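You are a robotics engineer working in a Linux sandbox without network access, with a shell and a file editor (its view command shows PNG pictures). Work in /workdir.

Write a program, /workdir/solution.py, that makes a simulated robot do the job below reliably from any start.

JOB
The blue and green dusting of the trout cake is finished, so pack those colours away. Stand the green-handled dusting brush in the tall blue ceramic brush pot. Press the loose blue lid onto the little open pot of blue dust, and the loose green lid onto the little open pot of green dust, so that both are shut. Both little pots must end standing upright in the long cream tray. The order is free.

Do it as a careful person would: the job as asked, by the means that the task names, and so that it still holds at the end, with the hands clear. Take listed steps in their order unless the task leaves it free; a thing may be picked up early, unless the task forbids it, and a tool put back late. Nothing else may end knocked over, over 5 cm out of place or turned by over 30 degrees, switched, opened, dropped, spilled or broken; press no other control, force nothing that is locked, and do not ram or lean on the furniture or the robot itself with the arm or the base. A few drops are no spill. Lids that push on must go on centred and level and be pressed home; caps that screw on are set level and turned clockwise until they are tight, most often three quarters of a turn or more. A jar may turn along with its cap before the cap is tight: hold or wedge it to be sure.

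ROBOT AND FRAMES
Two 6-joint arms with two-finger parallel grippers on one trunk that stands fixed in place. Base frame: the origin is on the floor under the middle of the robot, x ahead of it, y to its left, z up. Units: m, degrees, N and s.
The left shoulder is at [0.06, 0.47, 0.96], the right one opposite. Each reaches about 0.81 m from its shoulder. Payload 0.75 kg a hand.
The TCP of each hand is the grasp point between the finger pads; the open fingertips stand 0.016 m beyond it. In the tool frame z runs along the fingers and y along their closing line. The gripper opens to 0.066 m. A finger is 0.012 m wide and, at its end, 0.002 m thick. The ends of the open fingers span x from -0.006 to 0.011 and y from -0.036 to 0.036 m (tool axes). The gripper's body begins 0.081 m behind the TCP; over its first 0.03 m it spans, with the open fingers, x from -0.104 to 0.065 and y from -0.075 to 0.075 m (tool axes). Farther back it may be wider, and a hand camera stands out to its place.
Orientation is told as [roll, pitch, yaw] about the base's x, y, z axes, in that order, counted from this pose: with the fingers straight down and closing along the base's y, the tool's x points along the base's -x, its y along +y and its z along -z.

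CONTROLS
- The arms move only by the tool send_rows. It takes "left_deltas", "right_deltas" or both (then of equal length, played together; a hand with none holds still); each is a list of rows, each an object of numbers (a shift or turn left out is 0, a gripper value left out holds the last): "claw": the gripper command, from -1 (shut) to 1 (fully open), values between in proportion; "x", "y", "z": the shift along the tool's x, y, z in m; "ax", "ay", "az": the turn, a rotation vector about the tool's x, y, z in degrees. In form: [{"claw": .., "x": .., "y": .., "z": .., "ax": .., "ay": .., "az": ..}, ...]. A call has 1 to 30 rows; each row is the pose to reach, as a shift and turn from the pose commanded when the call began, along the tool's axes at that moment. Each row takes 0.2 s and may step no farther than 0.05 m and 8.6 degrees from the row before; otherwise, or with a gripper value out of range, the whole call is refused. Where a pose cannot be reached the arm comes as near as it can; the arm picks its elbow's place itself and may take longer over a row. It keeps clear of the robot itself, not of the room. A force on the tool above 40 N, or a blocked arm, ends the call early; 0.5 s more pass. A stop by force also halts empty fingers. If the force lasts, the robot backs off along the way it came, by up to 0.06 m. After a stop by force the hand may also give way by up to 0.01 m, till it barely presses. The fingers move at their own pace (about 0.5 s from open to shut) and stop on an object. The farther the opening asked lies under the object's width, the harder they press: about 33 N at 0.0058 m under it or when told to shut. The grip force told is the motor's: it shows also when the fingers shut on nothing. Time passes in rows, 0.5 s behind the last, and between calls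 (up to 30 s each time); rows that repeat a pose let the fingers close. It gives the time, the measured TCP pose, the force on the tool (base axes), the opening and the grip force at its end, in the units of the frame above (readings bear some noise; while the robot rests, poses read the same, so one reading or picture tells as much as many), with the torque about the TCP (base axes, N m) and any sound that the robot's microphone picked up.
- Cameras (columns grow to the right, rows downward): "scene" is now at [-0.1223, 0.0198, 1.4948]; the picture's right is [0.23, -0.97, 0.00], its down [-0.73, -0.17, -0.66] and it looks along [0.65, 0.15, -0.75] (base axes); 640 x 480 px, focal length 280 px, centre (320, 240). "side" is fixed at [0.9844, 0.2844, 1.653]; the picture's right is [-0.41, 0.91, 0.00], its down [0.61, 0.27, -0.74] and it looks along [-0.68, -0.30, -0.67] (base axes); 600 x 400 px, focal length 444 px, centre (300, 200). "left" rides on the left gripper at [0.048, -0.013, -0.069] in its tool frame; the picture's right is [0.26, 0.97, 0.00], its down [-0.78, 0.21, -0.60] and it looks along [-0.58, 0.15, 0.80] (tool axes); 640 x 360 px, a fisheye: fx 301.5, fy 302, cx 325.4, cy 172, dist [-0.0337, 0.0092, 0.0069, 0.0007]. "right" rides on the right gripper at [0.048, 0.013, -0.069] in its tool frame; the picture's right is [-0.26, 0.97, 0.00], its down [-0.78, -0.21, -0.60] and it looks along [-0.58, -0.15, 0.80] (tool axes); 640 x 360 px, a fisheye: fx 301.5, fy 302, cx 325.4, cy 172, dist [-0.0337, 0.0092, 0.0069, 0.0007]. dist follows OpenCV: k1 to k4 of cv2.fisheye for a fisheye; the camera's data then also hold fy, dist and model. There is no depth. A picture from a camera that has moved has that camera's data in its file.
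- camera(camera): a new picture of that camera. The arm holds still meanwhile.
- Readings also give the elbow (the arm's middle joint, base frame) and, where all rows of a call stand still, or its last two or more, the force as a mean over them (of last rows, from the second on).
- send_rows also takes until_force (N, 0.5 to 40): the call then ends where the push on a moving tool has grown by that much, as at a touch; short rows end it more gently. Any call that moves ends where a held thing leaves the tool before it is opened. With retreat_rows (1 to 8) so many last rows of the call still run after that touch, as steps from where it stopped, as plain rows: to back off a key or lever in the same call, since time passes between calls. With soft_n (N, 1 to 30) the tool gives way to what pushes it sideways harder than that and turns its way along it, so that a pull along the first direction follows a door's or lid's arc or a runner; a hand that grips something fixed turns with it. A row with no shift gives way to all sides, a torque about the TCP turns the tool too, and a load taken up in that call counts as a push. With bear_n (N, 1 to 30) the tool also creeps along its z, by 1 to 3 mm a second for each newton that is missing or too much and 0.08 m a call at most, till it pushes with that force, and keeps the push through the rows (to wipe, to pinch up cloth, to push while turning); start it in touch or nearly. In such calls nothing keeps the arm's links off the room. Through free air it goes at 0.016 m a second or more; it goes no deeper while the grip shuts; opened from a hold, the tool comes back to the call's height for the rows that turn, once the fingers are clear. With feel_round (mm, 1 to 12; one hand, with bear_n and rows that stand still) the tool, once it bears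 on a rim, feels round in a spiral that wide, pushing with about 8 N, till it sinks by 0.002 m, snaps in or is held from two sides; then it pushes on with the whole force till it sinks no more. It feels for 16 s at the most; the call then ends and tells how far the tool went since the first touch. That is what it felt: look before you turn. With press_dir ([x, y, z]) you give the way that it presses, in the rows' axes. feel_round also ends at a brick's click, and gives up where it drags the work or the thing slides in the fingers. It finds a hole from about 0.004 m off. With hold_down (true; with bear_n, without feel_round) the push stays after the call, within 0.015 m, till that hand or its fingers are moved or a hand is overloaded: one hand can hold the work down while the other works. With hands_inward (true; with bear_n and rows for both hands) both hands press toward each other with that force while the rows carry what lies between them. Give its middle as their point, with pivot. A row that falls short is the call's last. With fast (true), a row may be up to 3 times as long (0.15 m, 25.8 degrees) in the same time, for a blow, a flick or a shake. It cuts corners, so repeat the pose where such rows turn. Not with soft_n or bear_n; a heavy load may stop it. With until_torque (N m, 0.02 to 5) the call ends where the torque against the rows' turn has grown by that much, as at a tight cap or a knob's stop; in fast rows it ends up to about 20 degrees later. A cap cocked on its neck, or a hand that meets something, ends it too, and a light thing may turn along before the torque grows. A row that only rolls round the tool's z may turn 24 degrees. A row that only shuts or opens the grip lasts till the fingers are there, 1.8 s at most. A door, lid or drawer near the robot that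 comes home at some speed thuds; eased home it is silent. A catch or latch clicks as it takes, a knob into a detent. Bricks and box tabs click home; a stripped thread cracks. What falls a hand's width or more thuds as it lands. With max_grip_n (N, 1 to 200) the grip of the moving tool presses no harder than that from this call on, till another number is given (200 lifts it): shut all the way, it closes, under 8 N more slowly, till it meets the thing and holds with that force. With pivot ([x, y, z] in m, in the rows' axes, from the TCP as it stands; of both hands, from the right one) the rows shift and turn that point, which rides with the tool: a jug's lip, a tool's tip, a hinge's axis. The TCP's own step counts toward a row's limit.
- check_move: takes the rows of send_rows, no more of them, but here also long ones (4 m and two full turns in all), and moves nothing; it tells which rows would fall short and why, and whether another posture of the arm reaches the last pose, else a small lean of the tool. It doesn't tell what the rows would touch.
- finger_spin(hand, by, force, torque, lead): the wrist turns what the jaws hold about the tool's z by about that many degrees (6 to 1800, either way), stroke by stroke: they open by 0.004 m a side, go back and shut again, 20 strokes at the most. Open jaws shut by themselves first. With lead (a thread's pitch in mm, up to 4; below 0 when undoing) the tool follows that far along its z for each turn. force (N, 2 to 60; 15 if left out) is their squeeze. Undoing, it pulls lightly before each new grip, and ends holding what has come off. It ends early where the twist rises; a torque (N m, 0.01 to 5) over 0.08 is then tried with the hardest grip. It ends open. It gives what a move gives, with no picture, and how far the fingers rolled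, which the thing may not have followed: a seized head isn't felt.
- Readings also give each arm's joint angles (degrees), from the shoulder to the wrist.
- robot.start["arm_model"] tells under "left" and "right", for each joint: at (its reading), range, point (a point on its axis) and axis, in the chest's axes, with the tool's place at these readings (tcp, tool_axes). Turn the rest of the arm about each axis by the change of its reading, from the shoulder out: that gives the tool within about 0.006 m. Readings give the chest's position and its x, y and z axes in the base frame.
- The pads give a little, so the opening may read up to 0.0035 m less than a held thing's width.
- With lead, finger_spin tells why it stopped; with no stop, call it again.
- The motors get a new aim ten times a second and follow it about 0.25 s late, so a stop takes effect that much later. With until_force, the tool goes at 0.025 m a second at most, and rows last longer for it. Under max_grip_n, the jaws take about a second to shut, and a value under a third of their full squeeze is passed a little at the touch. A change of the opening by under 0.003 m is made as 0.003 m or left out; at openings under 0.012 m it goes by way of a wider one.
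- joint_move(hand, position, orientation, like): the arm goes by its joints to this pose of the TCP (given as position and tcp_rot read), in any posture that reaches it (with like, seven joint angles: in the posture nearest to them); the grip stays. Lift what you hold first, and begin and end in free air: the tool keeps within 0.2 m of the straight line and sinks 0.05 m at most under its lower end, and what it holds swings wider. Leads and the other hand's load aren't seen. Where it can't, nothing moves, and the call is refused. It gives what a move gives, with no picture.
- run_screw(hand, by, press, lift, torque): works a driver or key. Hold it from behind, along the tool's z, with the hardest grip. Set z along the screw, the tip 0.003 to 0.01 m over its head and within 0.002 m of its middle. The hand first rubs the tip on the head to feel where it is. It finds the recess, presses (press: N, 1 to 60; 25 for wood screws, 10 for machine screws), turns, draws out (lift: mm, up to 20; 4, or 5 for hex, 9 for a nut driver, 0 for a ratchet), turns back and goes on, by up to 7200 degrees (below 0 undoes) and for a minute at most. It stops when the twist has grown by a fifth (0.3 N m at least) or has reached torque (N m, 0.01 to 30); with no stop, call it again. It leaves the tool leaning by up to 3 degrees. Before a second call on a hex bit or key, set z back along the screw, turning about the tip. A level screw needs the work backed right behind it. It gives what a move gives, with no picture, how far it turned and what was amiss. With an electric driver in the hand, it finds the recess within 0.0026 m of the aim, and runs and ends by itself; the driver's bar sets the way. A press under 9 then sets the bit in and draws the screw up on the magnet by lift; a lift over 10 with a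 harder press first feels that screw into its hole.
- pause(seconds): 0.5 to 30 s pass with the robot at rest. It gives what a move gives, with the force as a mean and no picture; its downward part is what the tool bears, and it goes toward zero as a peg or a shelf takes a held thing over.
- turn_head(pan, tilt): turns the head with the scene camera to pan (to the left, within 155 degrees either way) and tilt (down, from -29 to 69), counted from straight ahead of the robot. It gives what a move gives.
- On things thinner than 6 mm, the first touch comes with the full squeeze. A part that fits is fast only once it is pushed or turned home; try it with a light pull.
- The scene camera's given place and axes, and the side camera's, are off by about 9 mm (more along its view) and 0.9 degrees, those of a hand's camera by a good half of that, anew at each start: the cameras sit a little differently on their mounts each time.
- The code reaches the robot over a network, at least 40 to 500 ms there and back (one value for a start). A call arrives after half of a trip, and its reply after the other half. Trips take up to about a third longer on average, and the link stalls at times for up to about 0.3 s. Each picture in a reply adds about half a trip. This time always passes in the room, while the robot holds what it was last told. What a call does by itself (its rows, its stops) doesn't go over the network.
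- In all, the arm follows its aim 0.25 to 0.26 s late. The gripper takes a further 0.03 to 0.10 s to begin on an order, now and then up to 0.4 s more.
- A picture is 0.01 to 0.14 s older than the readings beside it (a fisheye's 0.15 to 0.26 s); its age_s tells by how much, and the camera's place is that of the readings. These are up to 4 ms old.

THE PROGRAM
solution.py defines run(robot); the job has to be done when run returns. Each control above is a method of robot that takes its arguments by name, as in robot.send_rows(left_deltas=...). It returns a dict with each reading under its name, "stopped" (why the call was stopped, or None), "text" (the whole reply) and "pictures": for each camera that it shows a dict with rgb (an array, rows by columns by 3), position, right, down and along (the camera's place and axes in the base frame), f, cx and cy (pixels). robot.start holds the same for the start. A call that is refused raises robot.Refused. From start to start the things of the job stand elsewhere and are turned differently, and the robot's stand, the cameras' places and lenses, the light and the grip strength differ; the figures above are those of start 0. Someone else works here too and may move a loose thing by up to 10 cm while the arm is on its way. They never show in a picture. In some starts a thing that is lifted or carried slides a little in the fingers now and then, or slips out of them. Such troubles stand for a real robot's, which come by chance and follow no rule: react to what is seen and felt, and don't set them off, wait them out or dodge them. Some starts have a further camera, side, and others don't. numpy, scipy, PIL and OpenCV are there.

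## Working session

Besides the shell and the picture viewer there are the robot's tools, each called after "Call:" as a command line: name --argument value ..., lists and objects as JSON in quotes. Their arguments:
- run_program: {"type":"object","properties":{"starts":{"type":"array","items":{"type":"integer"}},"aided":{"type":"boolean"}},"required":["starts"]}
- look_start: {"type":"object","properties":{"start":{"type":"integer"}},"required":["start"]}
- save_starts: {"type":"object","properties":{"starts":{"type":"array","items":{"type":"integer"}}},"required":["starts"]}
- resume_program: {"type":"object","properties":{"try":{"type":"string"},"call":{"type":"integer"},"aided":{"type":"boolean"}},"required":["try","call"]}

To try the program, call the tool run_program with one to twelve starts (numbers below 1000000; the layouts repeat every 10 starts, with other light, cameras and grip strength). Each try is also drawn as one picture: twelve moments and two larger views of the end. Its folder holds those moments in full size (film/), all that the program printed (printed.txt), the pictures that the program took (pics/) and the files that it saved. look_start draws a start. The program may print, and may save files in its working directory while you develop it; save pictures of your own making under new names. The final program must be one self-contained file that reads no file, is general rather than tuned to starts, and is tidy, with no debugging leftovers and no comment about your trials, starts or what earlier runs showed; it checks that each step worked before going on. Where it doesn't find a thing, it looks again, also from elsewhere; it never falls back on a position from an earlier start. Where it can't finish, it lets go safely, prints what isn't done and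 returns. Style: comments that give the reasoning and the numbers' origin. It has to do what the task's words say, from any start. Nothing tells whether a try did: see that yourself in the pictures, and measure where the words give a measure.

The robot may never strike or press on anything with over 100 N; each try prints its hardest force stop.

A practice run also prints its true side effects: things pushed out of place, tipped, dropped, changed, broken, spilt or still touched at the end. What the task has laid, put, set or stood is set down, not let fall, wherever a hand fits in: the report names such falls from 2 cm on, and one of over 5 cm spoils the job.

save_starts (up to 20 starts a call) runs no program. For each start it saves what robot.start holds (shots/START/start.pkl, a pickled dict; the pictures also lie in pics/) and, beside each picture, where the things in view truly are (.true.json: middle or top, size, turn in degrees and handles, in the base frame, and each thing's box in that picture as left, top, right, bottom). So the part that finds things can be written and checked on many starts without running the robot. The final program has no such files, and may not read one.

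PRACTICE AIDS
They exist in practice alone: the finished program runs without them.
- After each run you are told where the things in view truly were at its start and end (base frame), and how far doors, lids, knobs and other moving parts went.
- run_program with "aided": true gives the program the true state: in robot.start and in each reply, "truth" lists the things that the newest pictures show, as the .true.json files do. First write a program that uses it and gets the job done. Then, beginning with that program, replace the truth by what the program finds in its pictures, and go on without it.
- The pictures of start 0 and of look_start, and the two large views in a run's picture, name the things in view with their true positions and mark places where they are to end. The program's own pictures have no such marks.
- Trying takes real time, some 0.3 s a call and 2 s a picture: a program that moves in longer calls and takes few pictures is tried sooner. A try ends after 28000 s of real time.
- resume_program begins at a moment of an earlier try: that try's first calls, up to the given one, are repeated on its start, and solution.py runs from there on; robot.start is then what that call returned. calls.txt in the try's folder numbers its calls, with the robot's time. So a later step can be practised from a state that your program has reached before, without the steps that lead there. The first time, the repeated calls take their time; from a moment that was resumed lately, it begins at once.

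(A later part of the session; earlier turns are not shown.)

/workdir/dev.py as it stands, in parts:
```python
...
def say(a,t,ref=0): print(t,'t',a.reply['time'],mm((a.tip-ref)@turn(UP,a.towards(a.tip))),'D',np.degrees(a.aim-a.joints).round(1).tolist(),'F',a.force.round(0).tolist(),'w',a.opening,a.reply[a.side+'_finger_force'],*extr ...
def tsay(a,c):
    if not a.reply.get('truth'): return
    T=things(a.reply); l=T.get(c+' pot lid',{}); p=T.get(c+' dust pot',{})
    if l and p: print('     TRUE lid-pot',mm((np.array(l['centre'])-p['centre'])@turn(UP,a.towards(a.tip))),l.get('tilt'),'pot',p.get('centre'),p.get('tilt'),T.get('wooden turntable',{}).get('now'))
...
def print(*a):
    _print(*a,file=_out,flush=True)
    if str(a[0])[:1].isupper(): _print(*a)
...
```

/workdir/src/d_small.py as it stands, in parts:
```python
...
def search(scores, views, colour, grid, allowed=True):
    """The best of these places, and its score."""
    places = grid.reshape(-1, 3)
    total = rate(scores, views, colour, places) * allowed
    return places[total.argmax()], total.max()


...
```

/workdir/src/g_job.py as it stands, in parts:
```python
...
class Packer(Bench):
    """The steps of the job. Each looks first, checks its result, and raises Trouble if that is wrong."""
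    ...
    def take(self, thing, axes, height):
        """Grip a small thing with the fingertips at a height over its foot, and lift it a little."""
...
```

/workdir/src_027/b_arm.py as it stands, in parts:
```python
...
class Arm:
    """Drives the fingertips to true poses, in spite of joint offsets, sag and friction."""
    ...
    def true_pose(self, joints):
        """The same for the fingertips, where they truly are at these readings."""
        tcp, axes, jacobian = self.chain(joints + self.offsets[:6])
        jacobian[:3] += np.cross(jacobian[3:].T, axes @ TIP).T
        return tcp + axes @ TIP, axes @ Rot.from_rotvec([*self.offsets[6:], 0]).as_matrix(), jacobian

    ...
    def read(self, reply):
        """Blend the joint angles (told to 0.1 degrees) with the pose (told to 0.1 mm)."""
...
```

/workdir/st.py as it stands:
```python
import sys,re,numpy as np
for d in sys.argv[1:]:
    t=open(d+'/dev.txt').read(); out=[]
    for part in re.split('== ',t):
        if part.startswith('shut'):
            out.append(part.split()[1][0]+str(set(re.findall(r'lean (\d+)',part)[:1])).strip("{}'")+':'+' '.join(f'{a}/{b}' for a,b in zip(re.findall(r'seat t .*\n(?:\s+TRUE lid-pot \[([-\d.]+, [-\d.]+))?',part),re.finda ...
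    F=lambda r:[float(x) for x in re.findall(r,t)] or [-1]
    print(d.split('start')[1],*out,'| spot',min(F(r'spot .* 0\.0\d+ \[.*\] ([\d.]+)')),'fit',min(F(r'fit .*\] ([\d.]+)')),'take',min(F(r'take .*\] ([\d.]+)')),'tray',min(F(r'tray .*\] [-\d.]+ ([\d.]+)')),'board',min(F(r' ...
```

Call:
run_program --starts '[50,51,52,53,54,56,57,58,59,60,61,65]'

```text
start 50: the program ran to its end; ended at 392 s after 225 calls; force stops 0; side effects: none; picture: runs/029_start50/film.png
truly, at the start (base frame, m): dusting brush middle [0.377, 0.164, 0.911], turned 2.0 degrees; brush pot middle [0.38, 0.027, 0.957], turned 89.0 degrees; blue dust pot middle [0.619, 0.192, 0.966], turned 56.0 degrees; pot tray top [0.512, 0.162, 0.907], turned -84.0 degrees; green dust pot middle [0.582, 0.278, 0.966], turned 30.0 degrees; green pot lid middle [0.531, 0.311, 0.955], turned 89.0 degrees; pink dust pot middle [0.401, -0.248, 0.919], turned 109.0 degrees; pot tray middle [0.512, 0.162, 0.911], turned -84.0 degrees; work sheet middle [0.481, -0.224, 0.904], its own corners [[0.638, -0.415, 0.905], [0.614, -0.015, 0.905], [0.324, -0.033, 0.904], [0.348, -0.432, 0.904]], 100% lying open; trout cake middle [0.618, 0.427, 0.992], turned 114.0 degrees; wooden turntable middle [0.583, 0.45, 0.931], turned to -0.0 degrees (shut 0.0, open 360.0); blue pot lid middle [0.641, 0.24, 0.955], turned 89.0 degrees; mixing dish middle [0.536, -0.209, 0.911], turned 89.0 degrees; cake board middle [0.63, 0.429, 0.946], turned 114.0 degrees
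truly, at the end (base frame, m): dusting brush middle [0.399, 0.02, 1.002], turned -122.0 degrees; brush pot middle [0.38, 0.027, 0.957], turned 89.0 degrees; blue dust pot middle [0.5, 0.154, 0.922], turned 48.0 degrees; pot tray top [0.512, 0.162, 0.907], turned -84.0 degrees; green dust pot middle [0.512, 0.1, 0.922], turned 12.0 degrees; trout cake middle [0.618, 0.428, 0.992], turned 115.0 degrees; pink dust pot middle [0.401, -0.248, 0.919], turned 109.0 degrees; wooden turntable middle [0.583, 0.45, 0.931], turned to 0.7 degrees (shut 0.0, open 360.0); cake board middle [0.63, 0.429, 0.946], turned 115.0 degrees; work sheet middle [0.481, -0.224, 0.904], its own corners [[0.638, -0.415, 0.905], [0.614, -0.015, 0.905], [0.324, -0.033, 0.904], [0.348, -0.432, 0.904]], 100% lying open; mixing dish middle [0.536, -0.209, 0.911], turned 89.0 degrees
truly, parts that move: wooden turntable turns from 0 (shut) to 360 (open) degrees: -0 at the start, -0 to 0.8 on the way, 0.7 at the end
Both pots are shut and stand in the tray; the brush stands in its pot.

start 51: the program ran to its end; ended at 509 s after 222 calls; force stops 0; side effects: none; picture: runs/029_start51/film.png
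truly, at the start (base frame, m): dusting brush middle [0.365, 0.174, 0.909], turned 9.0 degrees; brush pot middle [0.45, 0.065, 0.955], turned -174.0 degrees; blue dust pot middle [0.602, 0.23, 0.965], turned 63.0 degrees; pot tray top [0.616, 0.185, 0.905], turned 111.0 degrees; green dust pot middle [0.556, 0.311, 0.965], turned 37.0 degrees; green pot lid middle [0.502, 0.338, 0.953], turned 96.0 degrees; pink dust pot middle [0.436, -0.232, 0.917], turned 116.0 degrees; trout cake middle [0.574, 0.463, 0.99], turned 121.0 degrees; blue pot lid middle [0.618, 0.28, 0.953], turned 96.0 degrees; wooden turntable middle [0.537, 0.482, 0.929], turned to -0.0 degrees (shut 0.0, open 360.0); cake board middle [0.586, 0.467, 0.944], turned 121.0 degrees; work sheet middle [0.513, -0.199, 0.903], its own corners [[0.691, -0.37, 0.903], [0.621, 0.023, 0.903], [0.336, -0.027, 0.902], [0.405, -0.421, 0.903]], 100% lying open; pot tray middle [0.616, 0.185, 0.909], turned 111.0 degrees
truly, at the end (base frame, m): dusting brush middle [0.47, 0.062, 1.0], turned -127.0 degrees; brush pot middle [0.45, 0.065, 0.955], turned -174.0 degrees; blue dust pot middle [0.658, 0.147, 0.921], turned 35.0 degrees; pot tray top [0.616, 0.185, 0.905], turned 111.0 degrees; green dust pot middle [0.622, 0.108, 0.921], turned 22.0 degrees; trout cake middle [0.574, 0.464, 0.99], turned 121.0 degrees; wooden turntable middle [0.537, 0.482, 0.929], turned to 0.2 degrees (shut 0.0, open 360.0); cake board middle [0.586, 0.467, 0.944], turned 121.0 degrees; pink dust pot middle [0.436, -0.232, 0.917], turned 116.0 degrees; work sheet middle [0.513, -0.199, 0.903], its own corners [[0.691, -0.37, 0.903], [0.621, 0.023, 0.903], [0.336, -0.027, 0.902], [0.405, -0.421, 0.903]], 100% lying open
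truly, parts that move: wooden turntable turns from 0 (shut) to 360 (open) degrees: -0 at the start, -0 to 0.5 on the way, 0.2 at the end
Both pots are shut and stand in the tray; the brush stands in its pot.

start 52: the program ran to its end; ended at 609 s after 355 calls; force stops 0; side effects: none; picture: runs/029_start52/film.png
truly, at the start (base frame, m): dusting brush middle [0.323, -0.557, 0.904], turned -2.0 degrees; brush pot middle [0.316, -0.694, 0.95], turned 85.0 degrees; blue dust pot middle [0.566, -0.547, 0.96], turned 52.0 degrees; pot tray top [0.549, -0.624, 0.901], turned 110.0 degrees; green dust pot middle [0.536, -0.458, 0.96], turned 26.0 degrees; teal pot lid middle [0.392, 0.378, 0.925], turned 85.0 degrees; teal dust pot middle [0.392, 0.378, 0.912], turned 85.0 degrees; white pot lid middle [0.386, 0.299, 0.925], turned 85.0 degrees; green pot lid middle [0.488, -0.422, 0.948], turned 85.0 degrees; white dust pot middle [0.386, 0.299, 0.912], turned 85.0 degrees; trout cake middle [0.582, -0.312, 0.986], turned 110.0 degrees; yellow pot lid middle [0.379, 0.219, 0.925], turned 85.0 degrees; yellow dust pot middle [0.379, 0.219, 0.912], turned 85.0 degrees; ramekin middle [0.578, 0.444, 0.921], turned 85.0 degrees; wooden turntable middle [0.549, -0.286, 0.925], turned to -0.0 degrees (shut 0.0, open 360.0); cake board middle [0.594, -0.311, 0.94], turned 110.0 degrees
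truly, at the end (base frame, m): dusting brush middle [0.321, -0.675, 0.996], turned -12.0 degrees; brush pot middle [0.316, -0.695, 0.95], turned 85.0 degrees; blue dust pot middle [0.592, -0.685, 0.916], turned 40.0 degrees; pot tray top [0.549, -0.624, 0.901], turned 110.0 degrees; green dust pot middle [0.548, -0.652, 0.916], turned 4.0 degrees; teal pot lid middle [0.392, 0.378, 0.925], turned 85.0 degrees; teal dust pot middle [0.392, 0.378, 0.912], turned 85.0 degrees; white pot lid middle [0.386, 0.299, 0.925], turned 85.0 degrees; white dust pot middle [0.386, 0.299, 0.912], turned 85.0 degrees; yellow pot lid middle [0.379, 0.219, 0.925], turned 85.0 degrees; yellow dust pot middle [0.379, 0.219, 0.912], turned 85.0 degrees; trout cake middle [0.583, -0.311, 0.986], turned 112.0 degrees; ramekin middle [0.578, 0.444, 0.921], turned 85.0 degrees; green pot lid middle [0.548, -0.652, 0.929], turned 48.0 degrees; wooden turntable middle [0.549, -0.286, 0.925], turned to 1.7 degrees (shut 0.0, open 360.0); pot tray middle [0.549, -0.624, 0.905], turned 110.0 degrees
truly, parts that move: wooden turntable turns from 0 (shut) to 360 (open) degrees: -0 at the start, -0 to 1.8 on the way, 1.7 at the end
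Trouble: the blue lid would not go on.
Trouble: the right arm was stopped: stopped in row 4 (right hand): the held thing left the tool; the commanded pose is now the measured one.
Both pots are shut and stand in the tray; the brush stands in its pot.

start 53: the program ran to its end; ended at 487 s after 223 calls; force stops 0; side effects: none; picture: runs/029_start53/film.png
truly, at the start (base frame, m): dusting brush middle [0.391, 0.134, 0.903], turned 2.0 degrees; brush pot middle [0.392, -0.004, 0.949], turned 89.0 degrees; blue dust pot middle [0.633, 0.158, 0.959], turned 56.0 degrees; pot tray top [0.563, 0.104, 0.899], turned -74.0 degrees; green dust pot middle [0.597, 0.245, 0.959], turned 30.0 degrees; pink dust pot middle [0.41, -0.279, 0.911], turned 109.0 degrees; green pot lid middle [0.547, 0.278, 0.947], turned 89.0 degrees; work sheet middle [0.49, -0.256, 0.897], its own corners [[0.644, -0.449, 0.897], [0.625, -0.049, 0.897], [0.336, -0.063, 0.896], [0.355, -0.462, 0.897]], 100% lying open; trout cake middle [0.635, 0.393, 0.984], turned 114.0 degrees; wooden turntable middle [0.6, 0.417, 0.923], turned to -0.0 degrees (shut 0.0, open 360.0); mixing dish middle [0.545, -0.242, 0.904], turned 89.0 degrees; pot tray middle [0.563, 0.104, 0.903], turned -74.0 degrees; blue pot lid middle [0.655, 0.206, 0.947], turned 89.0 degrees; cake board middle [0.647, 0.395, 0.938], turned 114.0 degrees; pink pot lid middle [0.457, -0.155, 0.899], turned 89.0 degrees
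truly, at the end (base frame, m): dusting brush middle [0.412, -0.007, 0.994], turned -117.0 degrees; brush pot middle [0.392, -0.004, 0.949], turned 89.0 degrees; blue dust pot middle [0.545, 0.091, 0.915], turned 77.0 degrees; pot tray top [0.563, 0.104, 0.899], turned -74.0 degrees; green dust pot middle [0.564, 0.046, 0.915], turned 13.0 degrees; pink dust pot middle [0.41, -0.279, 0.911], turned 109.0 degrees; trout cake middle [0.635, 0.393, 0.984], turned 114.0 degrees; wooden turntable middle [0.6, 0.417, 0.923], turned to -0.0 degrees (shut 0.0, open 360.0); work sheet middle [0.49, -0.256, 0.897], its own corners [[0.644, -0.449, 0.897], [0.625, -0.049, 0.897], [0.336, -0.063, 0.896], [0.355, -0.462, 0.897]], 100% lying open; cake board middle [0.647, 0.395, 0.938], turned 114.0 degrees; mixing dish middle [0.545, -0.242, 0.904], turned 89.0 degrees; pink pot lid middle [0.457, -0.155, 0.899], turned 89.0 degrees
truly, parts that move: wooden turntable turns from 0 (shut) to 360 (open) degrees: -0 at the start, -0.3 to 0.8 on the way, -0 at the end
Both pots are shut and stand in the tray; the brush stands in its pot.

start 54: the program ran to its end; ended at 414 s after 229 calls; force stops 0; side effects: none; picture: runs/029_start54/film.png
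truly, at the start (base frame, m): dusting brush middle [0.325, 0.21, 0.907], turned 6.0 degrees; brush pot middle [0.336, 0.073, 0.953], turned 93.0 degrees; blue dust pot middle [0.564, 0.252, 0.963], turned 60.0 degrees; pot tray top [0.515, 0.155, 0.903], turned -161.0 degrees; green dust pot middle [0.522, 0.336, 0.963], turned 34.0 degrees; green pot lid middle [0.47, 0.365, 0.951], turned 93.0 degrees; blue pot lid middle [0.583, 0.301, 0.951], turned 93.0 degrees; pink dust pot middle [0.374, -0.201, 0.915], turned 113.0 degrees; trout cake middle [0.549, 0.487, 0.988], turned 118.0 degrees; pot tray middle [0.515, 0.155, 0.907], turned -161.0 degrees; wooden turntable middle [0.512, 0.508, 0.927], turned to -0.0 degrees (shut 0.0, open 360.0); cake board middle [0.561, 0.489, 0.942], turned 118.0 degrees; work sheet middle [0.453, -0.171, 0.901], its own corners [[0.621, -0.352, 0.901], [0.572, 0.045, 0.901], [0.285, 0.009, 0.9], [0.334, -0.388, 0.901]], 100% lying open; flat brush middle [0.426, -0.023, 0.904], turned -81.0 degrees
truly, at the end (base frame, m): dusting brush middle [0.355, 0.063, 0.998], turned -137.0 degrees; brush pot middle [0.336, 0.071, 0.953], turned 94.0 degrees; blue dust pot middle [0.521, 0.137, 0.919], turned 47.0 degrees; pot tray top [0.515, 0.155, 0.903], turned -161.0 degrees; green dust pot middle [0.47, 0.141, 0.919], turned 13.0 degrees; trout cake middle [0.549, 0.487, 0.988], turned 118.0 degrees; wooden turntable middle [0.512, 0.508, 0.927], turned to 0.3 degrees (shut 0.0, open 360.0); cake board middle [0.561, 0.49, 0.942], turned 118.0 degrees; pink dust pot middle [0.374, -0.201, 0.915], turned 113.0 degrees; work sheet middle [0.453, -0.171, 0.901], its own corners [[0.621, -0.352, 0.901], [0.572, 0.045, 0.901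], [0.285, 0.009, 0.9], [0.334, -0.388, 0.901]], 100% lying open; green pot lid middle [0.47, 0.141, 0.932], turned 28.0 degrees
truly, parts that move: wooden turntable turns from 0 (shut) to 360 (open) degrees: -0 at the start, -0 to 1 on the way, 0.3 at the end
Both pots are shut and stand in the tray; the brush stands in its pot.

start 56: the program ran to its end; ended at 445 s after 224 calls; force stops 0; side effects: none; picture: runs/029_start56/film.png
truly, at the start (base frame, m): dusting brush middle [0.358, 0.155, 0.903], turned 1.0 degrees; brush pot middle [0.358, 0.018, 0.949], turned 89.0 degrees; blue dust pot middle [0.6, 0.178, 0.959], turned 56.0 degrees; pot tray top [0.543, 0.097, 0.899], turned -159.0 degrees; green dust pot middle [0.565, 0.266, 0.959], turned 30.0 degrees; pink dust pot middle [0.375, -0.258, 0.911], turned 109.0 degrees; green pot lid middle [0.515, 0.299, 0.947], turned 89.0 degrees; work sheet middle [0.456, -0.235, 0.897], its own corners [[0.609, -0.428, 0.897], [0.592, -0.029, 0.897], [0.302, -0.041, 0.897], [0.319, -0.441, 0.897]], 100% lying open; pot tray middle [0.543, 0.097, 0.903], turned -159.0 degrees; mixing dish middle [0.511, -0.221, 0.904], turned 89.0 degrees; blue pot lid middle [0.623, 0.226, 0.947], turned 89.0 degrees; trout cake middle [0.603, 0.414, 0.984], turned 114.0 degrees; pink pot lid middle [0.423, -0.134, 0.899], turned 89.0 degrees; wooden turntable middle [0.568, 0.438, 0.923], turned to -0.0 degrees (shut 0.0, open 360.0)
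truly, at the end (base frame, m): dusting brush middle [0.378, 0.013, 0.994], turned -110.0 degrees; brush pot middle [0.358, 0.017, 0.949], turned 89.0 degrees; blue dust pot middle [0.521, 0.067, 0.915], turned 42.0 degrees; pot tray top [0.543, 0.097, 0.899], turned -159.0 degrees; green dust pot middle [0.473, 0.091, 0.915], turned 10.0 degrees; trout cake middle [0.603, 0.414, 0.984], turned 113.0 degrees; pink dust pot middle [0.375, -0.258, 0.911], turned 109.0 degrees; wooden turntable middle [0.568, 0.438, 0.923], turned to -0.2 degrees (shut 0.0, open 360.0); cake board middle [0.615, 0.415, 0.938], turned 113.0 degrees; work sheet middle [0.456, -0.235, 0.897], its own corners [[0.609, -0.428, 0.897], [0.592, -0.029, 0.897], [0.302, -0.041, 0.897], [0.319, -0.441, 0.897]], 100% lying open; mixing dish middle [0.511, -0.221, 0.904], turned 89.0 degrees
truly, parts that move: wooden turntable turns from 0 (shut) to 360 (open) degrees: -0 at the start, -0.4 to 0.5 on the way, -0.2 at the end
Both pots are shut and stand in the tray; the brush stands in its pot.

start 57: the program ran to its end; ended at 449 s after 227 calls; force stops 0; side effects: none; picture: runs/029_start57/film.png
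truly, at the start (base frame, m): dusting brush middle [0.42, 0.216, 0.901], turned 0.0 degrees; brush pot middle [0.418, 0.079, 0.946], turned 87.0 degrees; blue dust pot middle [0.662, 0.235, 0.956], turned 54.0 degrees; pot tray top [0.663, 0.177, 0.897], turned 12.0 degrees; green dust pot middle [0.629, 0.323, 0.956], turned 28.0 degrees; green pot lid middle [0.579, 0.357, 0.945], turned 87.0 degrees; pink dust pot middle [0.43, -0.197, 0.909], turned 107.0 degrees; work sheet middle [0.511, -0.175, 0.894], its own corners [[0.661, -0.372, 0.895], [0.651, 0.028, 0.895], [0.361, 0.021, 0.894], [0.371, -0.379, 0.894]], 100% lying open
truly, at the end (base frame, m): dusting brush middle [0.438, 0.074, 0.991], turned -116.0 degrees; brush pot middle [0.418, 0.078, 0.946], turned 87.0 degrees; blue dust pot middle [0.647, 0.142, 0.912], turned 27.0 degrees; pot tray top [0.663, 0.177, 0.897], turned 12.0 degrees; green dust pot middle [0.594, 0.136, 0.912], turned 58.0 degrees; trout cake middle [0.67, 0.471, 0.982], turned 113.0 degrees; pink dust pot middle [0.43, -0.197, 0.909], turned 107.0 degrees; wooden turntable middle [0.636, 0.495, 0.921], turned to 0.6 degrees (shut 0.0, open 360.0)
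truly, parts that move: wooden turntable turns from 0 (shut) to 360 (open) degrees: -0 at the start, -0 to 1.1 on the way, 0.6 at the end
Both pots are shut and stand in the tray; the brush stands in its pot.

start 58: the program ran to its end; ended at 476 s after 225 calls; force stops 0; side effects: none; picture: runs/029_start58/film.png
truly, at the start (base frame, m): dusting brush middle [0.324, -0.157, 0.907], turned -3.0 degrees; brush pot middle [0.391, -0.277, 0.953], turned -115.0 degrees; blue dust pot middle [0.567, -0.151, 0.963], turned 51.0 degrees; pot tray top [0.582, -0.206, 0.903], turned 157.0 degrees; green dust pot middle [0.538, -0.061, 0.963], turned 25.0 degrees; black pot lid middle [0.384, 0.529, 0.928], turned 84.0 degrees; black dust pot middle [0.384, 0.529, 0.915], turned 84.0 degrees; yellow pot lid middle [0.393, 0.618, 0.928], turned 84.0 degrees; yellow dust pot middle [0.393, 0.618, 0.915], turned 84.0 degrees; white pot lid middle [0.401, 0.698, 0.928], turned 84.0 degrees; flat brush middle [0.389, -0.401, 0.904], turned -90.0 degrees; white dust pot middle [0.401, 0.698, 0.915], turned 84.0 degrees; pink pot lid middle [0.368, -0.449, 0.903], turned 84.0 degrees; green pot lid middle [0.491, -0.024, 0.951], turned 84.0 degrees; water glass middle [0.57, 0.581, 0.938], turned 84.0 degrees; teal pot lid middle [0.409, 0.777, 0.928], turned 84.0 degrees
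truly, at the end (base frame, m): dusting brush middle [0.404, -0.261, 0.998], turned -29.0 degrees; brush pot middle [0.391, -0.277, 0.953], turned -115.0 degrees; blue dust pot middle [0.659, -0.218, 0.919], turned 42.0 degrees; pot tray top [0.582, -0.206, 0.903], turned 157.0 degrees; green dust pot middle [0.605, -0.235, 0.919], turned 9.0 degrees; black pot lid middle [0.384, 0.529, 0.928], turned 84.0 degrees; pink dust pot middle [0.311, -0.569, 0.915], turned 104.0 degrees; black dust pot middle [0.384, 0.529, 0.915], turned 84.0 degrees; pink pot lid middle [0.368, -0.449, 0.903], turned 84.0 degrees; yellow pot lid middle [0.393, 0.618, 0.928], turned 84.0 degrees; flat brush middle [0.389, -0.401, 0.904], turned -90.0 degrees; work sheet middle [0.393, -0.552, 0.901], its own corners [[0.533, -0.756, 0.901], [0.544, -0.357, 0.901], [0.254, -0.348, 0.901], [0.243, -0.748, 0.901]], 100% lying open; yellow dust pot middle [0.393, 0.618, 0.915], turned 84.0 degrees; mixing dish middle [0.45, -0.543, 0.908], turned 84.0 degrees; white pot lid middle [0.401, 0.698, 0.928], turned 84.0 degrees; white dust pot middle [0.401, 0.698, 0.915], turned 84.0 degrees
truly, parts that move: wooden turntable turns from 0 (shut) to 360 (open) degrees: -0 at the start, -0.9 to 0.4 on the way, -0.1 at the end
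Both pots are shut and stand in the tray; the brush stands in its pot.

start 59: the program ran to its end; ended at 493 s after 224 calls; force stops 0; side effects: none; picture: runs/029_start59/film.png
truly, at the start (base frame, m): dusting brush middle [0.341, 0.157, 0.907], turned 4.0 degrees; brush pot middle [0.347, 0.019, 0.953], turned 91.0 degrees; blue dust pot middle [0.581, 0.191, 0.963], turned 58.0 degrees; pot tray top [0.53, 0.104, 0.904], turned 79.0 degrees; green dust pot middle [0.542, 0.276, 0.963], turned 32.0 degrees; green pot lid middle [0.491, 0.307, 0.951], turned 91.0 degrees; pink dust pot middle [0.376, -0.255, 0.915], turned 111.0 degrees; work sheet middle [0.456, -0.229, 0.901], its own corners [[0.618, -0.415, 0.902], [0.582, -0.017, 0.901], [0.294, -0.042, 0.901], [0.329, -0.441, 0.901]], 100% lying open; pot tray middle [0.53, 0.104, 0.908], turned 79.0 degrees; blue pot lid middle [0.602, 0.239, 0.951], turned 91.0 degrees; trout cake middle [0.574, 0.426, 0.989], turned 116.0 degrees; mixing dish middle [0.51, -0.213, 0.908], turned 91.0 degrees; wooden turntable middle [0.538, 0.448, 0.928], turned to -0.0 degrees (shut 0.0, open 360.0); pink pot lid middle [0.419, -0.129, 0.904], turned 91.0 degrees; cake board middle [0.586, 0.428, 0.943], turned 116.0 degrees
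truly, at the end (base frame, m): dusting brush middle [0.367, 0.011, 0.998], turned -136.0 degrees; brush pot middle [0.347, 0.018, 0.953], turned 91.0 degrees; blue dust pot middle [0.534, 0.042, 0.919], turned 46.0 degrees; pot tray top [0.53, 0.104, 0.904], turned 79.0 degrees; green dust pot middle [0.51, 0.088, 0.919], turned 24.0 degrees; trout cake middle [0.575, 0.427, 0.989], turned 118.0 degrees; wooden turntable middle [0.538, 0.448, 0.928], turned to 1.7 degrees (shut 0.0, open 360.0); pink dust pot middle [0.376, -0.255, 0.915], turned 111.0 degrees; cake board middle [0.586, 0.429, 0.943], turned 118.0 degrees; work sheet middle [0.456, -0.229, 0.901], its own corners [[0.618, -0.415, 0.902], [0.582, -0.017, 0.901], [0.294, -0.042, 0.901], [0.329, -0.441, 0.901]], 100% lying open; mixing dish middle [0.51, -0.213, 0.908], turned 91.0 degrees
truly, parts that move: wooden turntable turns from 0 (shut) to 360 (open) degrees: -0 at the start, -0 to 1.8 on the way, 1.7 at the end
Both pots are shut and stand in the tray; the brush stands in its pot.

start 60: the program ran to its end; ended at 430 s after 225 calls; force stops 0; side effects: none; picture: runs/029_start60/film.png
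truly, at the start (base frame, m): dusting brush middle [0.377, 0.164, 0.901], turned 2.0 degrees; brush pot middle [0.38, 0.027, 0.946], turned 89.0 degrees; blue dust pot middle [0.619, 0.192, 0.956], turned 56.0 degrees; pot tray top [0.512, 0.162, 0.897], turned -84.0 degrees; green dust pot middle [0.582, 0.278, 0.956], turned 30.0 degrees; green pot lid middle [0.531, 0.311, 0.945], turned 89.0 degrees; pink dust pot middle [0.401, -0.248, 0.909], turned 109.0 degrees; pot tray middle [0.512, 0.162, 0.901], turned -84.0 degrees; trout cake middle [0.618, 0.427, 0.982], turned 114.0 degrees; wooden turntable middle [0.583, 0.45, 0.921], turned to -0.0 degrees (shut 0.0, open 360.0); blue pot lid middle [0.641, 0.24, 0.945], turned 89.0 degrees; work sheet middle [0.481, -0.224, 0.894], its own corners [[0.638, -0.415, 0.895], [0.614, -0.015, 0.895], [0.324, -0.033, 0.894], [0.348, -0.432, 0.894]], 100% lying open; cake board middle [0.63, 0.429, 0.936], turned 114.0 degrees; mixing dish middle [0.536, -0.209, 0.901], turned 89.0 degrees
truly, at the end (base frame, m): dusting brush middle [0.399, 0.019, 0.992], turned -136.0 degrees; brush pot middle [0.38, 0.027, 0.946], turned 89.0 degrees; blue dust pot middle [0.499, 0.158, 0.912], turned 49.0 degrees; pot tray top [0.512, 0.162, 0.897], turned -84.0 degrees; green dust pot middle [0.511, 0.108, 0.912], turned 13.0 degrees; trout cake middle [0.619, 0.428, 0.982], turned 116.0 degrees; pink dust pot middle [0.401, -0.248, 0.909], turned 109.0 degrees; wooden turntable middle [0.583, 0.45, 0.921], turned to 1.2 degrees (shut 0.0, open 360.0); cake board middle [0.63, 0.43, 0.936], turned 116.0 degrees; work sheet middle [0.481, -0.224, 0.894], its own corners [[0.638, -0.415, 0.895], [0.614, -0.015, 0.895],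 [0.324, -0.033, 0.894], [0.348, -0.432, 0.894]], 100% lying open; mixing dish middle [0.536, -0.209, 0.901], turned 89.0 degrees
truly, parts that move: wooden turntable turns from 0 (shut) to 360 (open) degrees: -0 at the start, -0 to 1.4 on the way, 1.2 at the end
Both pots are shut and stand in the tray; the brush stands in its pot.

start 61: the program ran to its end; ended at 1036 s after 521 calls; force stops 0; side effects: none; picture: runs/029_start61/film.png
truly, at the start (base frame, m): dusting brush middle [0.365, 0.174, 0.908], turned 9.0 degrees; brush pot middle [0.45, 0.065, 0.954], turned -174.0 degrees; blue dust pot middle [0.602, 0.23, 0.964], turned 63.0 degrees; pot tray top [0.616, 0.185, 0.905], turned 111.0 degrees; green dust pot middle [0.556, 0.311, 0.964], turned 37.0 degrees; green pot lid middle [0.502, 0.338, 0.952], turned 96.0 degrees; pink dust pot middle [0.436, -0.232, 0.916], turned 116.0 degrees; trout cake middle [0.574, 0.463, 0.99], turned 121.0 degrees; blue pot lid middle [0.618, 0.28, 0.952], turned 96.0 degrees; wooden turntable middle [0.537, 0.482, 0.929], turned to -0.0 degrees (shut 0.0, open 360.0); cake board middle [0.586, 0.467, 0.944], turned 121.0 degrees; work sheet middle [0.513, -0.199, 0.902], its own corners [[0.691, -0.37, 0.903], [0.621, 0.023, 0.902], [0.336, -0.027, 0.902], [0.405, -0.421, 0.902]], 100% lying open; pot tray middle [0.616, 0.185, 0.909], turned 111.0 degrees
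truly, at the end (base frame, m): dusting brush middle [0.47, 0.06, 0.999], turned -96.0 degrees; brush pot middle [0.45, 0.065, 0.954], turned -174.0 degrees; blue dust pot middle [0.616, 0.126, 0.92], turned 46.0 degrees; pot tray top [0.616, 0.185, 0.905], turned 111.0 degrees; green dust pot middle [0.667, 0.124, 0.92], turned 20.0 degrees; trout cake middle [0.575, 0.466, 0.99], turned 124.0 degrees; wooden turntable middle [0.537, 0.482, 0.929], turned to 3.2 degrees (shut 0.0, open 360.0); cake board middle [0.587, 0.469, 0.944], turned 124.0 degrees; pink dust pot middle [0.436, -0.232, 0.916], turned 116.0 degrees; work sheet middle [0.513, -0.199, 0.902], its own corners [[0.691, -0.37, 0.903], [0.621, 0.023, 0.902], [0.336, -0.027, 0.902], [0.405, -0.421, 0.902]], 100% lying open
truly, parts that move: wooden turntable turns from 0 (shut) to 360 (open) degrees: -0 at the start, -0 to 3.5 on the way, 3.2 at the end
Trouble: the green lid would not go on.
While putting back: the left arm was stopped: stopped in row 7 (left hand): the held thing left the tool; the commanded pose is now the measured one.
Trouble: the green lid was not found.
Trouble: the green lid is not between the fingers.
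Trouble: the green lid was not found.
Trouble: the green lid is not between the fingers.
Both pots are shut and stand in the tray; the brush stands in its pot.

start 65: the program ran to its end; ended at 696 s after 386 calls; force stops 0; side effects: none; picture: runs/029_start65/film.png
truly, at the start (base frame, m): dusting brush middle [0.328, 0.214, 0.913], turned 10.0 degrees; brush pot middle [0.348, 0.078, 0.959], turned 97.0 degrees; blue dust pot middle [0.564, 0.272, 0.968], turned 64.0 degrees; pot tray top [0.609, 0.208, 0.909], turned -34.0 degrees; green dust pot middle [0.517, 0.353, 0.968], turned 38.0 degrees; green pot lid middle [0.463, 0.379, 0.957], turned 97.0 degrees; trout cake middle [0.534, 0.505, 0.994], turned 122.0 degrees; blue pot lid middle [0.58, 0.322, 0.957], turned 97.0 degrees; wooden turntable middle [0.496, 0.524, 0.933], turned to -0.0 degrees (shut 0.0, open 360.0); pink dust pot middle [0.404, -0.192, 0.921], turned 117.0 degrees; cake board middle [0.545, 0.508, 0.948], turned 122.0 degrees; work sheet middle [0.48, -0.158, 0.906], its own corners [[0.66, -0.328, 0.907], [0.586, 0.065, 0.907], [0.301, 0.012, 0.906], [0.375, -0.381, 0.906]], 100% lying open; pot tray middle [0.609, 0.208, 0.913], turned -34.0 degrees
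truly, at the end (base frame, m): dusting brush middle [0.369, 0.076, 1.004], turned -105.0 degrees; brush pot middle [0.348, 0.077, 0.959], turned 97.0 degrees; blue dust pot middle [0.598, 0.193, 0.924], turned 43.0 degrees; pot tray top [0.609, 0.207, 0.909], turned -34.0 degrees; green dust pot middle [0.651, 0.181, 0.924], turned 28.0 degrees; trout cake middle [0.535, 0.506, 0.994], turned 124.0 degrees; wooden turntable middle [0.496, 0.524, 0.933], turned to 2.0 degrees (shut 0.0, open 360.0); cake board middle [0.546, 0.51, 0.948], turned 124.0 degrees; pink dust pot middle [0.404, -0.192, 0.921], turned 117.0 degrees; work sheet middle [0.48, -0.158, 0.906], its own corners [[0.66, -0.328, 0.907], [0.586, 0.065, 0.907], [0.301, 0.012, 0.906], [0.375, -0.381, 0.906]], 100% lying open
truly, parts that move: wooden turntable turns from 0 (shut) to 360 (open) degrees: -0 at the start, -0 to 2 on the way, 2 at the end
Trouble: the blue lid would not go on.
Trouble: the blue lid would not go on.
Both pots are shut and stand in the tray; the brush stands in its pot.
```

```bash
cd /workdir; python3 st.py runs/029_start* | cut -d'|' -f1; for s in 52 65; do echo "#### $s"; awk '/== shut blue/{f=1} /== stow blue/{f=0} f' runs/029_start$s/dev.txt | grep -v 'spot' | sed 's/ D \[[^]]*\]//' | cut -c1-110 | head -42; done
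```

```text
50 g14:/25.9 p20 b30:/25.8 p20 
51 g10:/26.2 p14 b22:/25.8 p14 
52 g10:/26.6 p30 b10:/25.8 /25.6 /27.9 /25.9 /29.5 /29.2 p b10:/28.5 p b10:/25.8 p20 
53 g18:/26.2 p14 b34:/25.8 p20 
54 g11:/27.7 /25.7 p14 b14:/26.0 p14 
56 g10:/26.0 p25 b26:/26.3 p14 
57 g22:/26.2 p20 b34:/26.0 p20 
58 g30:/25.4 p25 b34:/25.9 p20 
59 g10:/25.9 p14 b23:/26.0 p14 
60 g14:/26.5 p20 b30:/26.0 p20 
61 g10:/29.8 /27.8 /27.6 /27.6 /27.4 /27.5 p gset(): p gset(): p b22:/25.9 p20 gset(): p gset(): p g14:/26.1 p14 
65 g10:/25.9 p14 b14:/26.0 /26.1 /27.8 /25.8 /28.1 /26.0 p b15:/25.6 /26.0 /26.3 /28.5 /26.0 /28.1 p b14:/25.7 p14 
#### 52
== shut blue 195.9
  fit the blue open pot [568.4, -544.3, 944.7] 0.66 view 43
  fit the blue lid [590.6, -498.1, 947.4] 0.84 view 46
take the blue lid [0.7, 0.4, 0.0] 0.91 view 49
   touch [2.3, 0.1, -0.3] 3.0
down t 225.3 [2.2, 0.3, 0.1] F [-9.0, 0.0, 3.0] w 0.0407 0.3
grip t 226.8 [0.0, 0.0, 0.0] F [-8.0, 0.0, 4.0] w 0.0322 32.3
held [2.3, 0.0, -0.3] [-1.4, -0.0, 0.4] 0.66 lean 10 view 50
held [-1.4, -0.0, 0.4] [-0.9, -0.0, 0.1] 0.83 lean 12 view 51
  fit the blue open pot [571.2, -544.8, 944.8] 0.75 view 51
over 3 [3.6, 1.0, -20.8]
seat t 239.2 [0.7, 0.3, 4.0] F [-20.0, 2.0, -3.0] w 0.0322 32.8
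push rise 25.8 t 241.2 [0.7, 0.4, 3.9] F [-15.0, 2.0, 2.0] w 0.0322 33.0
held [-1.4, -0.0, 0.4] [-0.9, -0.0, 0.1] 0.79 lean 12 view 54
  fit the blue open pot [573.3, -545.2, 944.8] 0.75 view 54
over 3 [2.9, -0.6, -21.6]
seat t 252.0 [0.2, 0.5, 3.9] F [-15.0, 1.0, 1.0] w 0.0322 33.2
push rise 25.6 t 254.0 [0.6, 0.6, 3.7] F [2.0, -0.0, 8.0] w 0.0322 33.7
held [-1.4, -0.0, 0.4] [-0.9, -0.0, 0.1] 0.82 lean 12 view 57
  fit the blue open pot [574.2, -545.2, 944.8] 0.74 view 57
over 3 [0.8, 0.5, -21.3]
seat t 264.9 [0.5, -0.5, 5.9] F [-9.0, -0.0, 7.0] w 0.0322 33.4
push rise 27.9 t 267.0 [0.6, -0.5, 5.9] F [-6.0, 1.0, 6.0] w 0.0322 33.1
held [-1.4, -0.0, 0.4] [-0.9, 0.0, 0.1] 0.82 lean 12 view 60
  fit the blue open pot [574.1, -545.2, 944.8] 0.77 view 60
over 3 [0.2, 1.0, -21.4]
seat t 278.1 [-1.7, 0.4, 3.8] F [-2.0, -0.0, 6.0] w 0.0322 32.8
push rise 25.9 t 280.1 [-1.7, 0.4, 3.8] F [-11.0, 1.0, 2.0] w 0.0322 33.7
held [-1.4, -0.0, 0.4] [-0.2, 0.2, 0.1] 0.69 lean 12 view 63
  fit the blue open pot [573.4, -545.4, 944.8] 0.74 view 63
over 3 [0.2, -0.2, -20.5]
seat t 290.9 [-0.9, 1.6, 7.3] F [-8.0, 0.0, 6.0] w 0.0322 33.1
push rise 29.5 t 292.9 [-1.1, 1.5, 7.3] F [-7.0, 0.0, 5.0] w 0.0322 32.4
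held [-1.4, -0.0, 0.4] [-0.1, 0.2, 0.1] 0.84 lean 12 view 66
  fit the blue open pot [572.8, -545.6, 944.7] 0.69 view 66
over 3 [0.5, -1.3, -20.4]
seat t 303.6 [-0.6, -0.8, 7.0] F [-5.0, 0.0, 9.0] w 0.0322 32.7
push rise 29.2 t 305.6 [-0.6, -0.8, 7.1] F [-10.0, 2.0, 5.0] w 0.0322 32.8
Trouble: the blue lid would not go on.
== shut blue 322.4
  fit the blue open pot [572.5, -545.1, 946.6] 0.77 view 69
  fit the blue lid [594.0, -497.0, 947.5] 0.84 view 72
#### 65
== shut blue 207.5
  fit the blue open pot [565.9, 272.8, 953.9] 0.68 view 42
  fit the blue lid [578.2, 322.9, 957.1] 0.85 view 45
take the blue lid [0.6, 0.2, 0.0] 0.74 view 48
   touch [0.8, 0.2, -0.1] 3.0
down t 239.7 [0.6, 0.5, -0.1] F [-5.0, 1.0, 3.0] w 0.0407 0.0
grip t 241.1 [0.0, 0.0, 0.0] F [-5.0, 1.0, 3.0] w 0.0327 33.6
held [0.6, -0.0, -0.3] [-0.3, -0.3, -0.1] 0.71 lean 14 view 49
held [-0.3, -0.3, -0.1] [-0.1, -0.4, -0.3] 0.84 lean 16 view 50
  fit the blue open pot [565.0, 272.2, 954.1] 0.71 view 50
over 3 [-0.7, -1.5, -19.4]
seat t 253.6 [-1.0, -0.8, 4.4] F [-11.0, 4.0, 1.0] w 0.0327 32.8
push rise 26.0 t 255.6 [-1.0, -0.8, 4.4] F [-5.0, 1.0, 4.0] w 0.0327 32.6
held [-0.3, -0.3, -0.1] [-0.2, -0.2, -0.1] 0.8 lean 16 view 53
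  fit the blue open pot [565.1, 271.5, 954.0] 0.7 view 53
over 3 [1.8, -0.1, -19.1]
seat t 267.1 [-1.3, -0.2, 4.6] F [-13.0, 4.0, -1.0] w 0.0327 32.5
push rise 26.1 t 269.2 [-2.5, -0.4, 4.4] F [-16.0, 6.0, -3.0] w 0.0327 33.1
held [-0.3, -0.3, -0.1] [-0.2, -0.2, -0.1] 0.82 lean 16 view 56
  fit the blue open pot [563.9, 271.5, 954.0] 0.7 view 56
over 3 [-0.5, 0.1, -20.6]
seat t 280.9 [2.0, -0.3, 6.2] F [7.0, -4.0, 12.0] w 0.0327 33.3
push rise 27.8 t 283.0 [1.7, -0.3, 6.2] F [-18.0, 7.0, -2.0] w 0.0327 33.3
held [-0.3, -0.3, -0.1] [-0.2, -0.2, -0.1] 0.81 lean 16 view 59
  fit the blue open pot [564.5, 272.1, 954.1] 0.88 view 59
over 3 [1.1, 1.2, -21.4]
seat t 294.7 [-2.3, -0.6, 4.1] F [-18.0, 6.0, -1.0] w 0.0327 32.7
push rise 25.8 t 296.8 [-2.3, -0.7, 4.1] F [-12.0, 4.0, 2.0] w 0.0327 32.8
held [-0.3, -0.3, -0.1] [-0.1, -0.3, -0.2] 0.84 lean 17 view 62
  fit the blue open pot [563.3, 271.8, 954.0] 0.68 view 62
over 3 [-1.1, -0.7, -20.8]
seat t 308.5 [0.2, 1.5, 6.3] F [-0.0, -0.0, 9.0] w 0.0327 33.2
push rise 28.1 t 310.6 [-0.5, 1.0, 6.6] F [-8.0, 3.0, 4.0] w 0.0327 32.9
held [-0.3, -0.3, -0.1] [-0.2, -0.3, -0.2] 0.85 lean 16 view 65
  fit the blue open pot [563.7, 271.7, 954.0] 0.73 view 65
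over 3 [0.4, 0.7, -21.1]
seat t 322.2 [-1.1, -0.8, 4.3] F [-12.0, 4.0, 3.0] w 0.0327 32.9
push rise 26.0 t 324.3 [-0.8, -0.7, 4.4] F [-4.0, 1.0, 5.0] w 0.0327 32.4
Trouble: the blue lid would not go on.
== shut blue 341.1
  fit the blue open pot [563.6, 271.7, 955.1] 0.8 view 68
  fit the blue lid [578.8, 322.0, 957.3] 0.85 view 71
```

```bash
cd /workdir && awk '/^top/{f=1} /== shut blue/{f=0} f' runs/029_start61/dev.txt | sed 's/ D \[[^]]*\]//' | cut -c1-110 | head -76; python3 - <<'EOF'
import glob,re,numpy as np,collections
D=collections.defaultdict(list)
for d in glob.glob('/workdir/runs/02[679]_start*'):
    t=open(d+'/dev.txt').read(); top=float(re.search(r'top ([\d.]+)',t).group(1))*1e3
    for part in t.split('== '):
        for n,z,s in re.findall(r'fit the (.*) \[.*, ([\d.]+)\] ([\d.]+)',re.sub(r'(?s)take.*(press|set t)','',part) if 'shut pot' in part else part.split('take')[0]):
            z=float(z)-top; D[n,z>25].append((z,float(s)))
for k,v in D.items(): print(k,len(v),np.percentile(np.array(v),[0,5,25,50,75,95,100],axis=0).T.round(2).tolist())
EOF
```

```text
top 0.9030666558865446 left [ 0.   0.1 -0.5 -0.1  0.2  4.2  0.1 -0. ] [ 5.9 -3.7 -3.3 -0.6  0.2 -0.4]
board [585.0, 463.0, 951.1] 121.0 0.56
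board [588.0, 467.0, 951.1] 121.0 0.37
jar [452.6, 64.8, 903.1] 0.82 view 6
tray [621.0, 186.0, 917.1] 109.5 0.32 view 6
  spot the blue open pot 0.2 [601.0, 229.0, 951.1] 0.89
  spot the green open pot 0.2 [557.0, 311.0, 951.1] 0.64
  spot the blue lid 0.2 [621.0, 279.0, 951.1] 0.86
  spot the green lid 0.2 [503.0, 337.0, 951.1] 0.97
== shut green 76.8
  spot the green open pot 0.03 [561.0, 309.0, 951.1] 0.62
  fit the green open pot [557.2, 311.3, 952.4] 0.95 view 21
  spot the green lid 0.03 [503.0, 337.0, 951.1] 0.91
  fit the green lid [503.1, 338.0, 951.9] 0.89 view 24
take the green lid [0.1, -0.1, -0.0] 0.88 view 27
   touch [1.5, -0.5, -0.3] 3.0
down t 125.1 [1.4, -0.2, -0.1] F [-4.0, 1.0, 3.0] w 0.041 0.0
grip t 126.7 [0.0, 0.0, 0.0] F [1.0, -1.0, 6.0] w 0.0327 32.6
held [0.8, 0.0, -0.3] [-0.6, -0.0, -0.0] 0.6 lean 10 view 28
held [-0.6, -0.0, -0.0] [1.0, -0.7, -0.4] 0.71 lean 12 view 29
  spot the green open pot 0.03 [557.2, 311.3, 951.1] 0.52
  fit the green open pot [558.4, 311.6, 951.9] 1.0 view 29
over 2 [3.4, 1.7, -21.0]
seat t 139.2 [1.2, -1.2, 5.1] F [-16.0, 4.0, -1.0] w 0.0323 33.0
push rise 29.8 t 141.4 [1.2, -1.2, 5.1] F [-9.0, 4.0, 3.0] w 0.0323 32.6
held [-0.6, -0.0, -0.0] [0.8, -0.6, -0.4] 0.76 lean 12 view 31
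  spot the green open pot 0.03 [558.4, 311.6, 951.1] 0.51
  fit the green open pot [560.0, 311.5, 951.9] 1.0 view 31
over 2 [2.9, 0.6, -20.8]
seat t 151.3 [-0.0, 0.0, 3.4] F [-20.0, 6.0, -4.0] w 0.0323 33.1
push rise 27.8 t 153.5 [-0.5, -0.0, 3.1] F [-9.0, 3.0, 2.0] w 0.0323 33.5
held [-0.6, -0.0, -0.0] [0.8, -0.6, -0.3] 0.75 lean 12 view 33
  spot the green open pot 0.03 [562.0, 313.5, 951.1] 0.53
  fit the green open pot [561.0, 311.7, 951.9] 0.99 view 33
over 2 [1.8, 1.5, -21.2]
seat t 163.2 [0.8, 0.9, 2.9] F [-14.0, 3.0, 1.0] w 0.0323 32.8
push rise 27.6 t 165.5 [1.1, 1.0, 2.9] F [-13.0, 3.0, 2.0] w 0.0323 33.1
held [-0.6, -0.0, -0.0] [0.7, -0.6, -0.3] 0.79 lean 13 view 35
  spot the green open pot 0.03 [561.0, 309.7, 951.1] 0.52
  fit the green open pot [563.7, 312.3, 951.9] 1.0 view 35
over 2 [3.8, 2.1, -20.9]
seat t 177.2 [-1.8, 0.3, 3.0] F [0.0, -1.0, 8.0] w 0.0323 32.4
push rise 27.6 t 179.3 [-1.9, 0.3, 2.9] F [-11.0, 3.0, 2.0] w 0.0323 32.9
held [-0.6, -0.0, -0.0] [0.7, -0.6, -0.3] 0.78 lean 12 view 37
  spot the green open pot 0.03 [565.7, 314.3, 951.1] 0.56
  fit the green open pot [563.5, 312.8, 951.9] 0.99 view 37
over 2 [1.0, 1.6, -21.6]
seat t 189.3 [-0.5, 0.9, 2.7] F [-5.0, 0.0, 5.0] w 0.0323 33.0
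push rise 27.4 t 191.5 [-0.5, 1.1, 2.7] F [-4.0, 2.0, 6.0] w 0.0323 33.1
held [-0.6, -0.0, -0.0] [0.7, -0.6, -0.3] 0.78 lean 12 view 39
  spot the green open pot 0.03 [563.5, 310.8, 951.1] 0.58
  fit the green open pot [564.7, 314.0, 951.9] 0.99 view 39
over 2 [2.7, 1.6, -21.1]
seat t 201.4 [0.8, -0.3, 3.0] F [-18.0, 5.0, -3.0] w 0.0323 33.0
push rise 27.5 t 203.6 [0.6, 0.0, 2.8] F [-7.0, 2.0, 3.0] w 0.0323 32.8
Trouble: the green lid would not go on.
While putting back: the left arm was stopped: stopped in row 7 (left hand): the held thing left the tool; the 
== shut green 215.5
  spot the green open pot 0.03 [576.7, 316.0, 951.1] 0.59
  fit the green open pot [565.9, 313.6, 951.1] 0.87 view 41
  spot the green lid 0.03 [533.1, 320.0, 951.1] 0.14
  fit the green lid [543.4, 316.3, 954.0] 0.48 view 44
  spot the green lid 0.15 [557.1, 312.0, 978.6] 0.57
  spot the green lid 0.03 [559.1, 316.0, 978.6] 0.67
  fit the green lid [564.7, 313.7, 974.3] 0.5 view 50
  spot the green lid 0.3 [555.1, 312.0, 978.6] 0.51
  spot the green lid 0.03 [563.1, 316.0, 978.6] 0.61
  fit the green lid [564.3, 313.6, 974.7] 0.48 view 56
Trouble: the green lid was not found.
== shut green 295.2
  spot the green open pot 0.03 [575.9, 311.6, 951.1] 0.6
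  fit the green open pot [565.5, 313.8, 951.7] 0.86 view 59
  spot the green lid 0.03 [533.1, 324.0, 951.1] 0.1
  fit the green lid [543.3, 316.2, 954.2] 0.46 view 62
  spot the green lid 0.15 [557.1, 312.0, 979.2] 0.55
  spot the green lid 0.03 [563.1, 316.0, 979.2] 0.63
('green open pot', True) 36 [[47.39, 47.87, 48.68, 49.2, 49.89, 50.17, 50.34], [0.68, 0.81, 0.94, 0.96, 0.96, 0.97, 0.97]]
('green lid', True) 46 [[47.39, 47.63, 48.53, 48.88, 50.61, 71.23, 71.63], [0.35, 0.46, 0.55, 0.88, 0.93, 0.96, 0.98]]
('green shut pot', True) 31 [[47.09, 47.44, 48.4, 48.83, 49.25, 49.82, 49.95], [0.72, 0.74, 0.78, 0.81, 0.83, 0.86, 0.91]]
('green shut pot', False) 39 [[-2.62, 0.64, 2.8, 4.79, 5.55, 6.2, 6.38], [0.31, 0.68, 0.78, 0.82, 0.85, 0.89, 0.92]]
('blue open pot', True) 35 [[46.08, 47.21, 47.79, 48.68, 49.0, 50.22, 50.59], [0.66, 0.69, 0.8, 0.86, 0.92, 0.95, 0.98]]
('blue lid', True) 36 [[46.75, 47.48, 48.31, 48.95, 49.81, 50.1, 50.25], [0.46, 0.78, 0.82, 0.84, 0.9, 0.95, 0.98]]
('blue shut pot', True) 30 [[47.26, 47.55, 48.65, 49.11, 49.53, 50.57, 50.75], [0.75, 0.79, 0.81, 0.84, 0.88, 0.9, 0.92]]
('blue shut pot', False) 45 [[1.98, 2.47, 3.49, 4.82, 5.48, 6.33, 6.85], [0.52, 0.55, 0.61, 0.77, 0.83, 0.87, 0.89]]
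```

```bash
cd /workdir && awk '/== shut green 295/{f=1} f' runs/029_start61/dev.txt | grep -v spot | sed 's/ D \[[^]]*\]//' | cut -c1-110 | grep -A9 '== shut green' | head -60; cat > exp2.py <<'EOF'


# test only: press on a lid that is deliberately off centre
NUDGES=[(2.5,0,0),(-2.5,0,0),(0,2.2,0),(4,0,0),(0,0,0),(0,0,0),(-.7,0,0)]
_push=Arm.push
def _p2(a,j,n):
    _push(a,j,n)
    if n==4:
        for k in (8,14,20,25,30):
            if not a.snapped: _push(a,j,k)
        say(a,'FORCED',a.true_pose(j)[0]); tsay(a,'green'); tsay(a,'blue'); _push(a,j,4)
Arm.push=_p2
Packer.to_do=lambda s:{c:(s.shut,c) for c in('green','blue') if s.pots[c].kind=='open pot'}
EOF
./mk exp2.py
```

```text
== shut green 295.2
  fit the green open pot [565.5, 313.8, 951.7] 0.86 view 59
  fit the green lid [543.3, 316.2, 954.2] 0.46 view 62
  fit the green lid [563.7, 313.5, 973.8] 0.51 view 68
  fit the green lid [563.8, 313.6, 974.2] 0.56 view 74
take the green lid [-0.5, -2.7, -0.0] 0.53 view 77
down t 378.0 [0.1, -0.2, 1.7] F [25.0, -10.0, 6.0] w 0.041 0.0
grip t 379.7 [0.0, 0.0, 0.0] F [16.0, -6.0, 1.0] w 0.0274 33.3
Trouble: the green lid is not between the fingers.
== shut blue 389.1
--
== shut green 690.4
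  fit the green open pot [568.2, 314.7, 951.0] 0.86 view 135
  fit the green lid [566.3, 314.1, 973.8] 0.55 view 138
  fit the green lid [566.5, 314.1, 973.6] 0.54 view 144
  fit the green lid [566.3, 314.1, 974.4] 0.5 view 150
Trouble: the green lid was not found.
== shut green 781.7
  fit the green open pot [567.8, 314.7, 951.8] 0.85 view 153
  fit the green lid [565.4, 314.3, 974.3] 0.52 view 156
  fit the green lid [565.5, 313.9, 974.3] 0.54 view 162
  fit the green lid [565.7, 314.0, 974.2] 0.56 view 168
take the green lid [-0.5, -2.9, -0.0] 0.54 view 171
down t 862.9 [-0.1, -0.9, 1.9] F [23.0, -9.0, 6.0] w 0.041 0.1
grip t 864.5 [0.0, 0.0, 0.0] F [25.0, -10.0, 7.0] w 0.0274 32.8
Trouble: the green lid is not between the fingers.
== shut green 873.7
  fit the green open pot [567.9, 314.1, 952.0] 0.84 view 172
  fit the green lid [537.1, 321.0, 951.9] 0.96 view 175
take the green lid [0.2, 0.3, -0.0] 0.88 view 178
   touch [2.1, -1.1, -0.1] 3.0
down t 907.2 [1.9, -0.7, 0.1] F [-8.0, 4.0, 2.0] w 0.0407 0.0
grip t 908.8 [0.0, 0.0, 0.0] F [-2.0, 1.0, 5.0] w 0.0327 32.9
held [1.4, 0.0, -0.2] [-0.5, -0.2, 0.3] 0.81 lean 14 view 179
held [-0.5, -0.2, 0.3] [-0.3, -0.3, 0.1] 0.81 lean 16 view 180
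  fit the green open pot [570.0, 314.6, 951.9] 0.93 view 180
1627 solution.py
```

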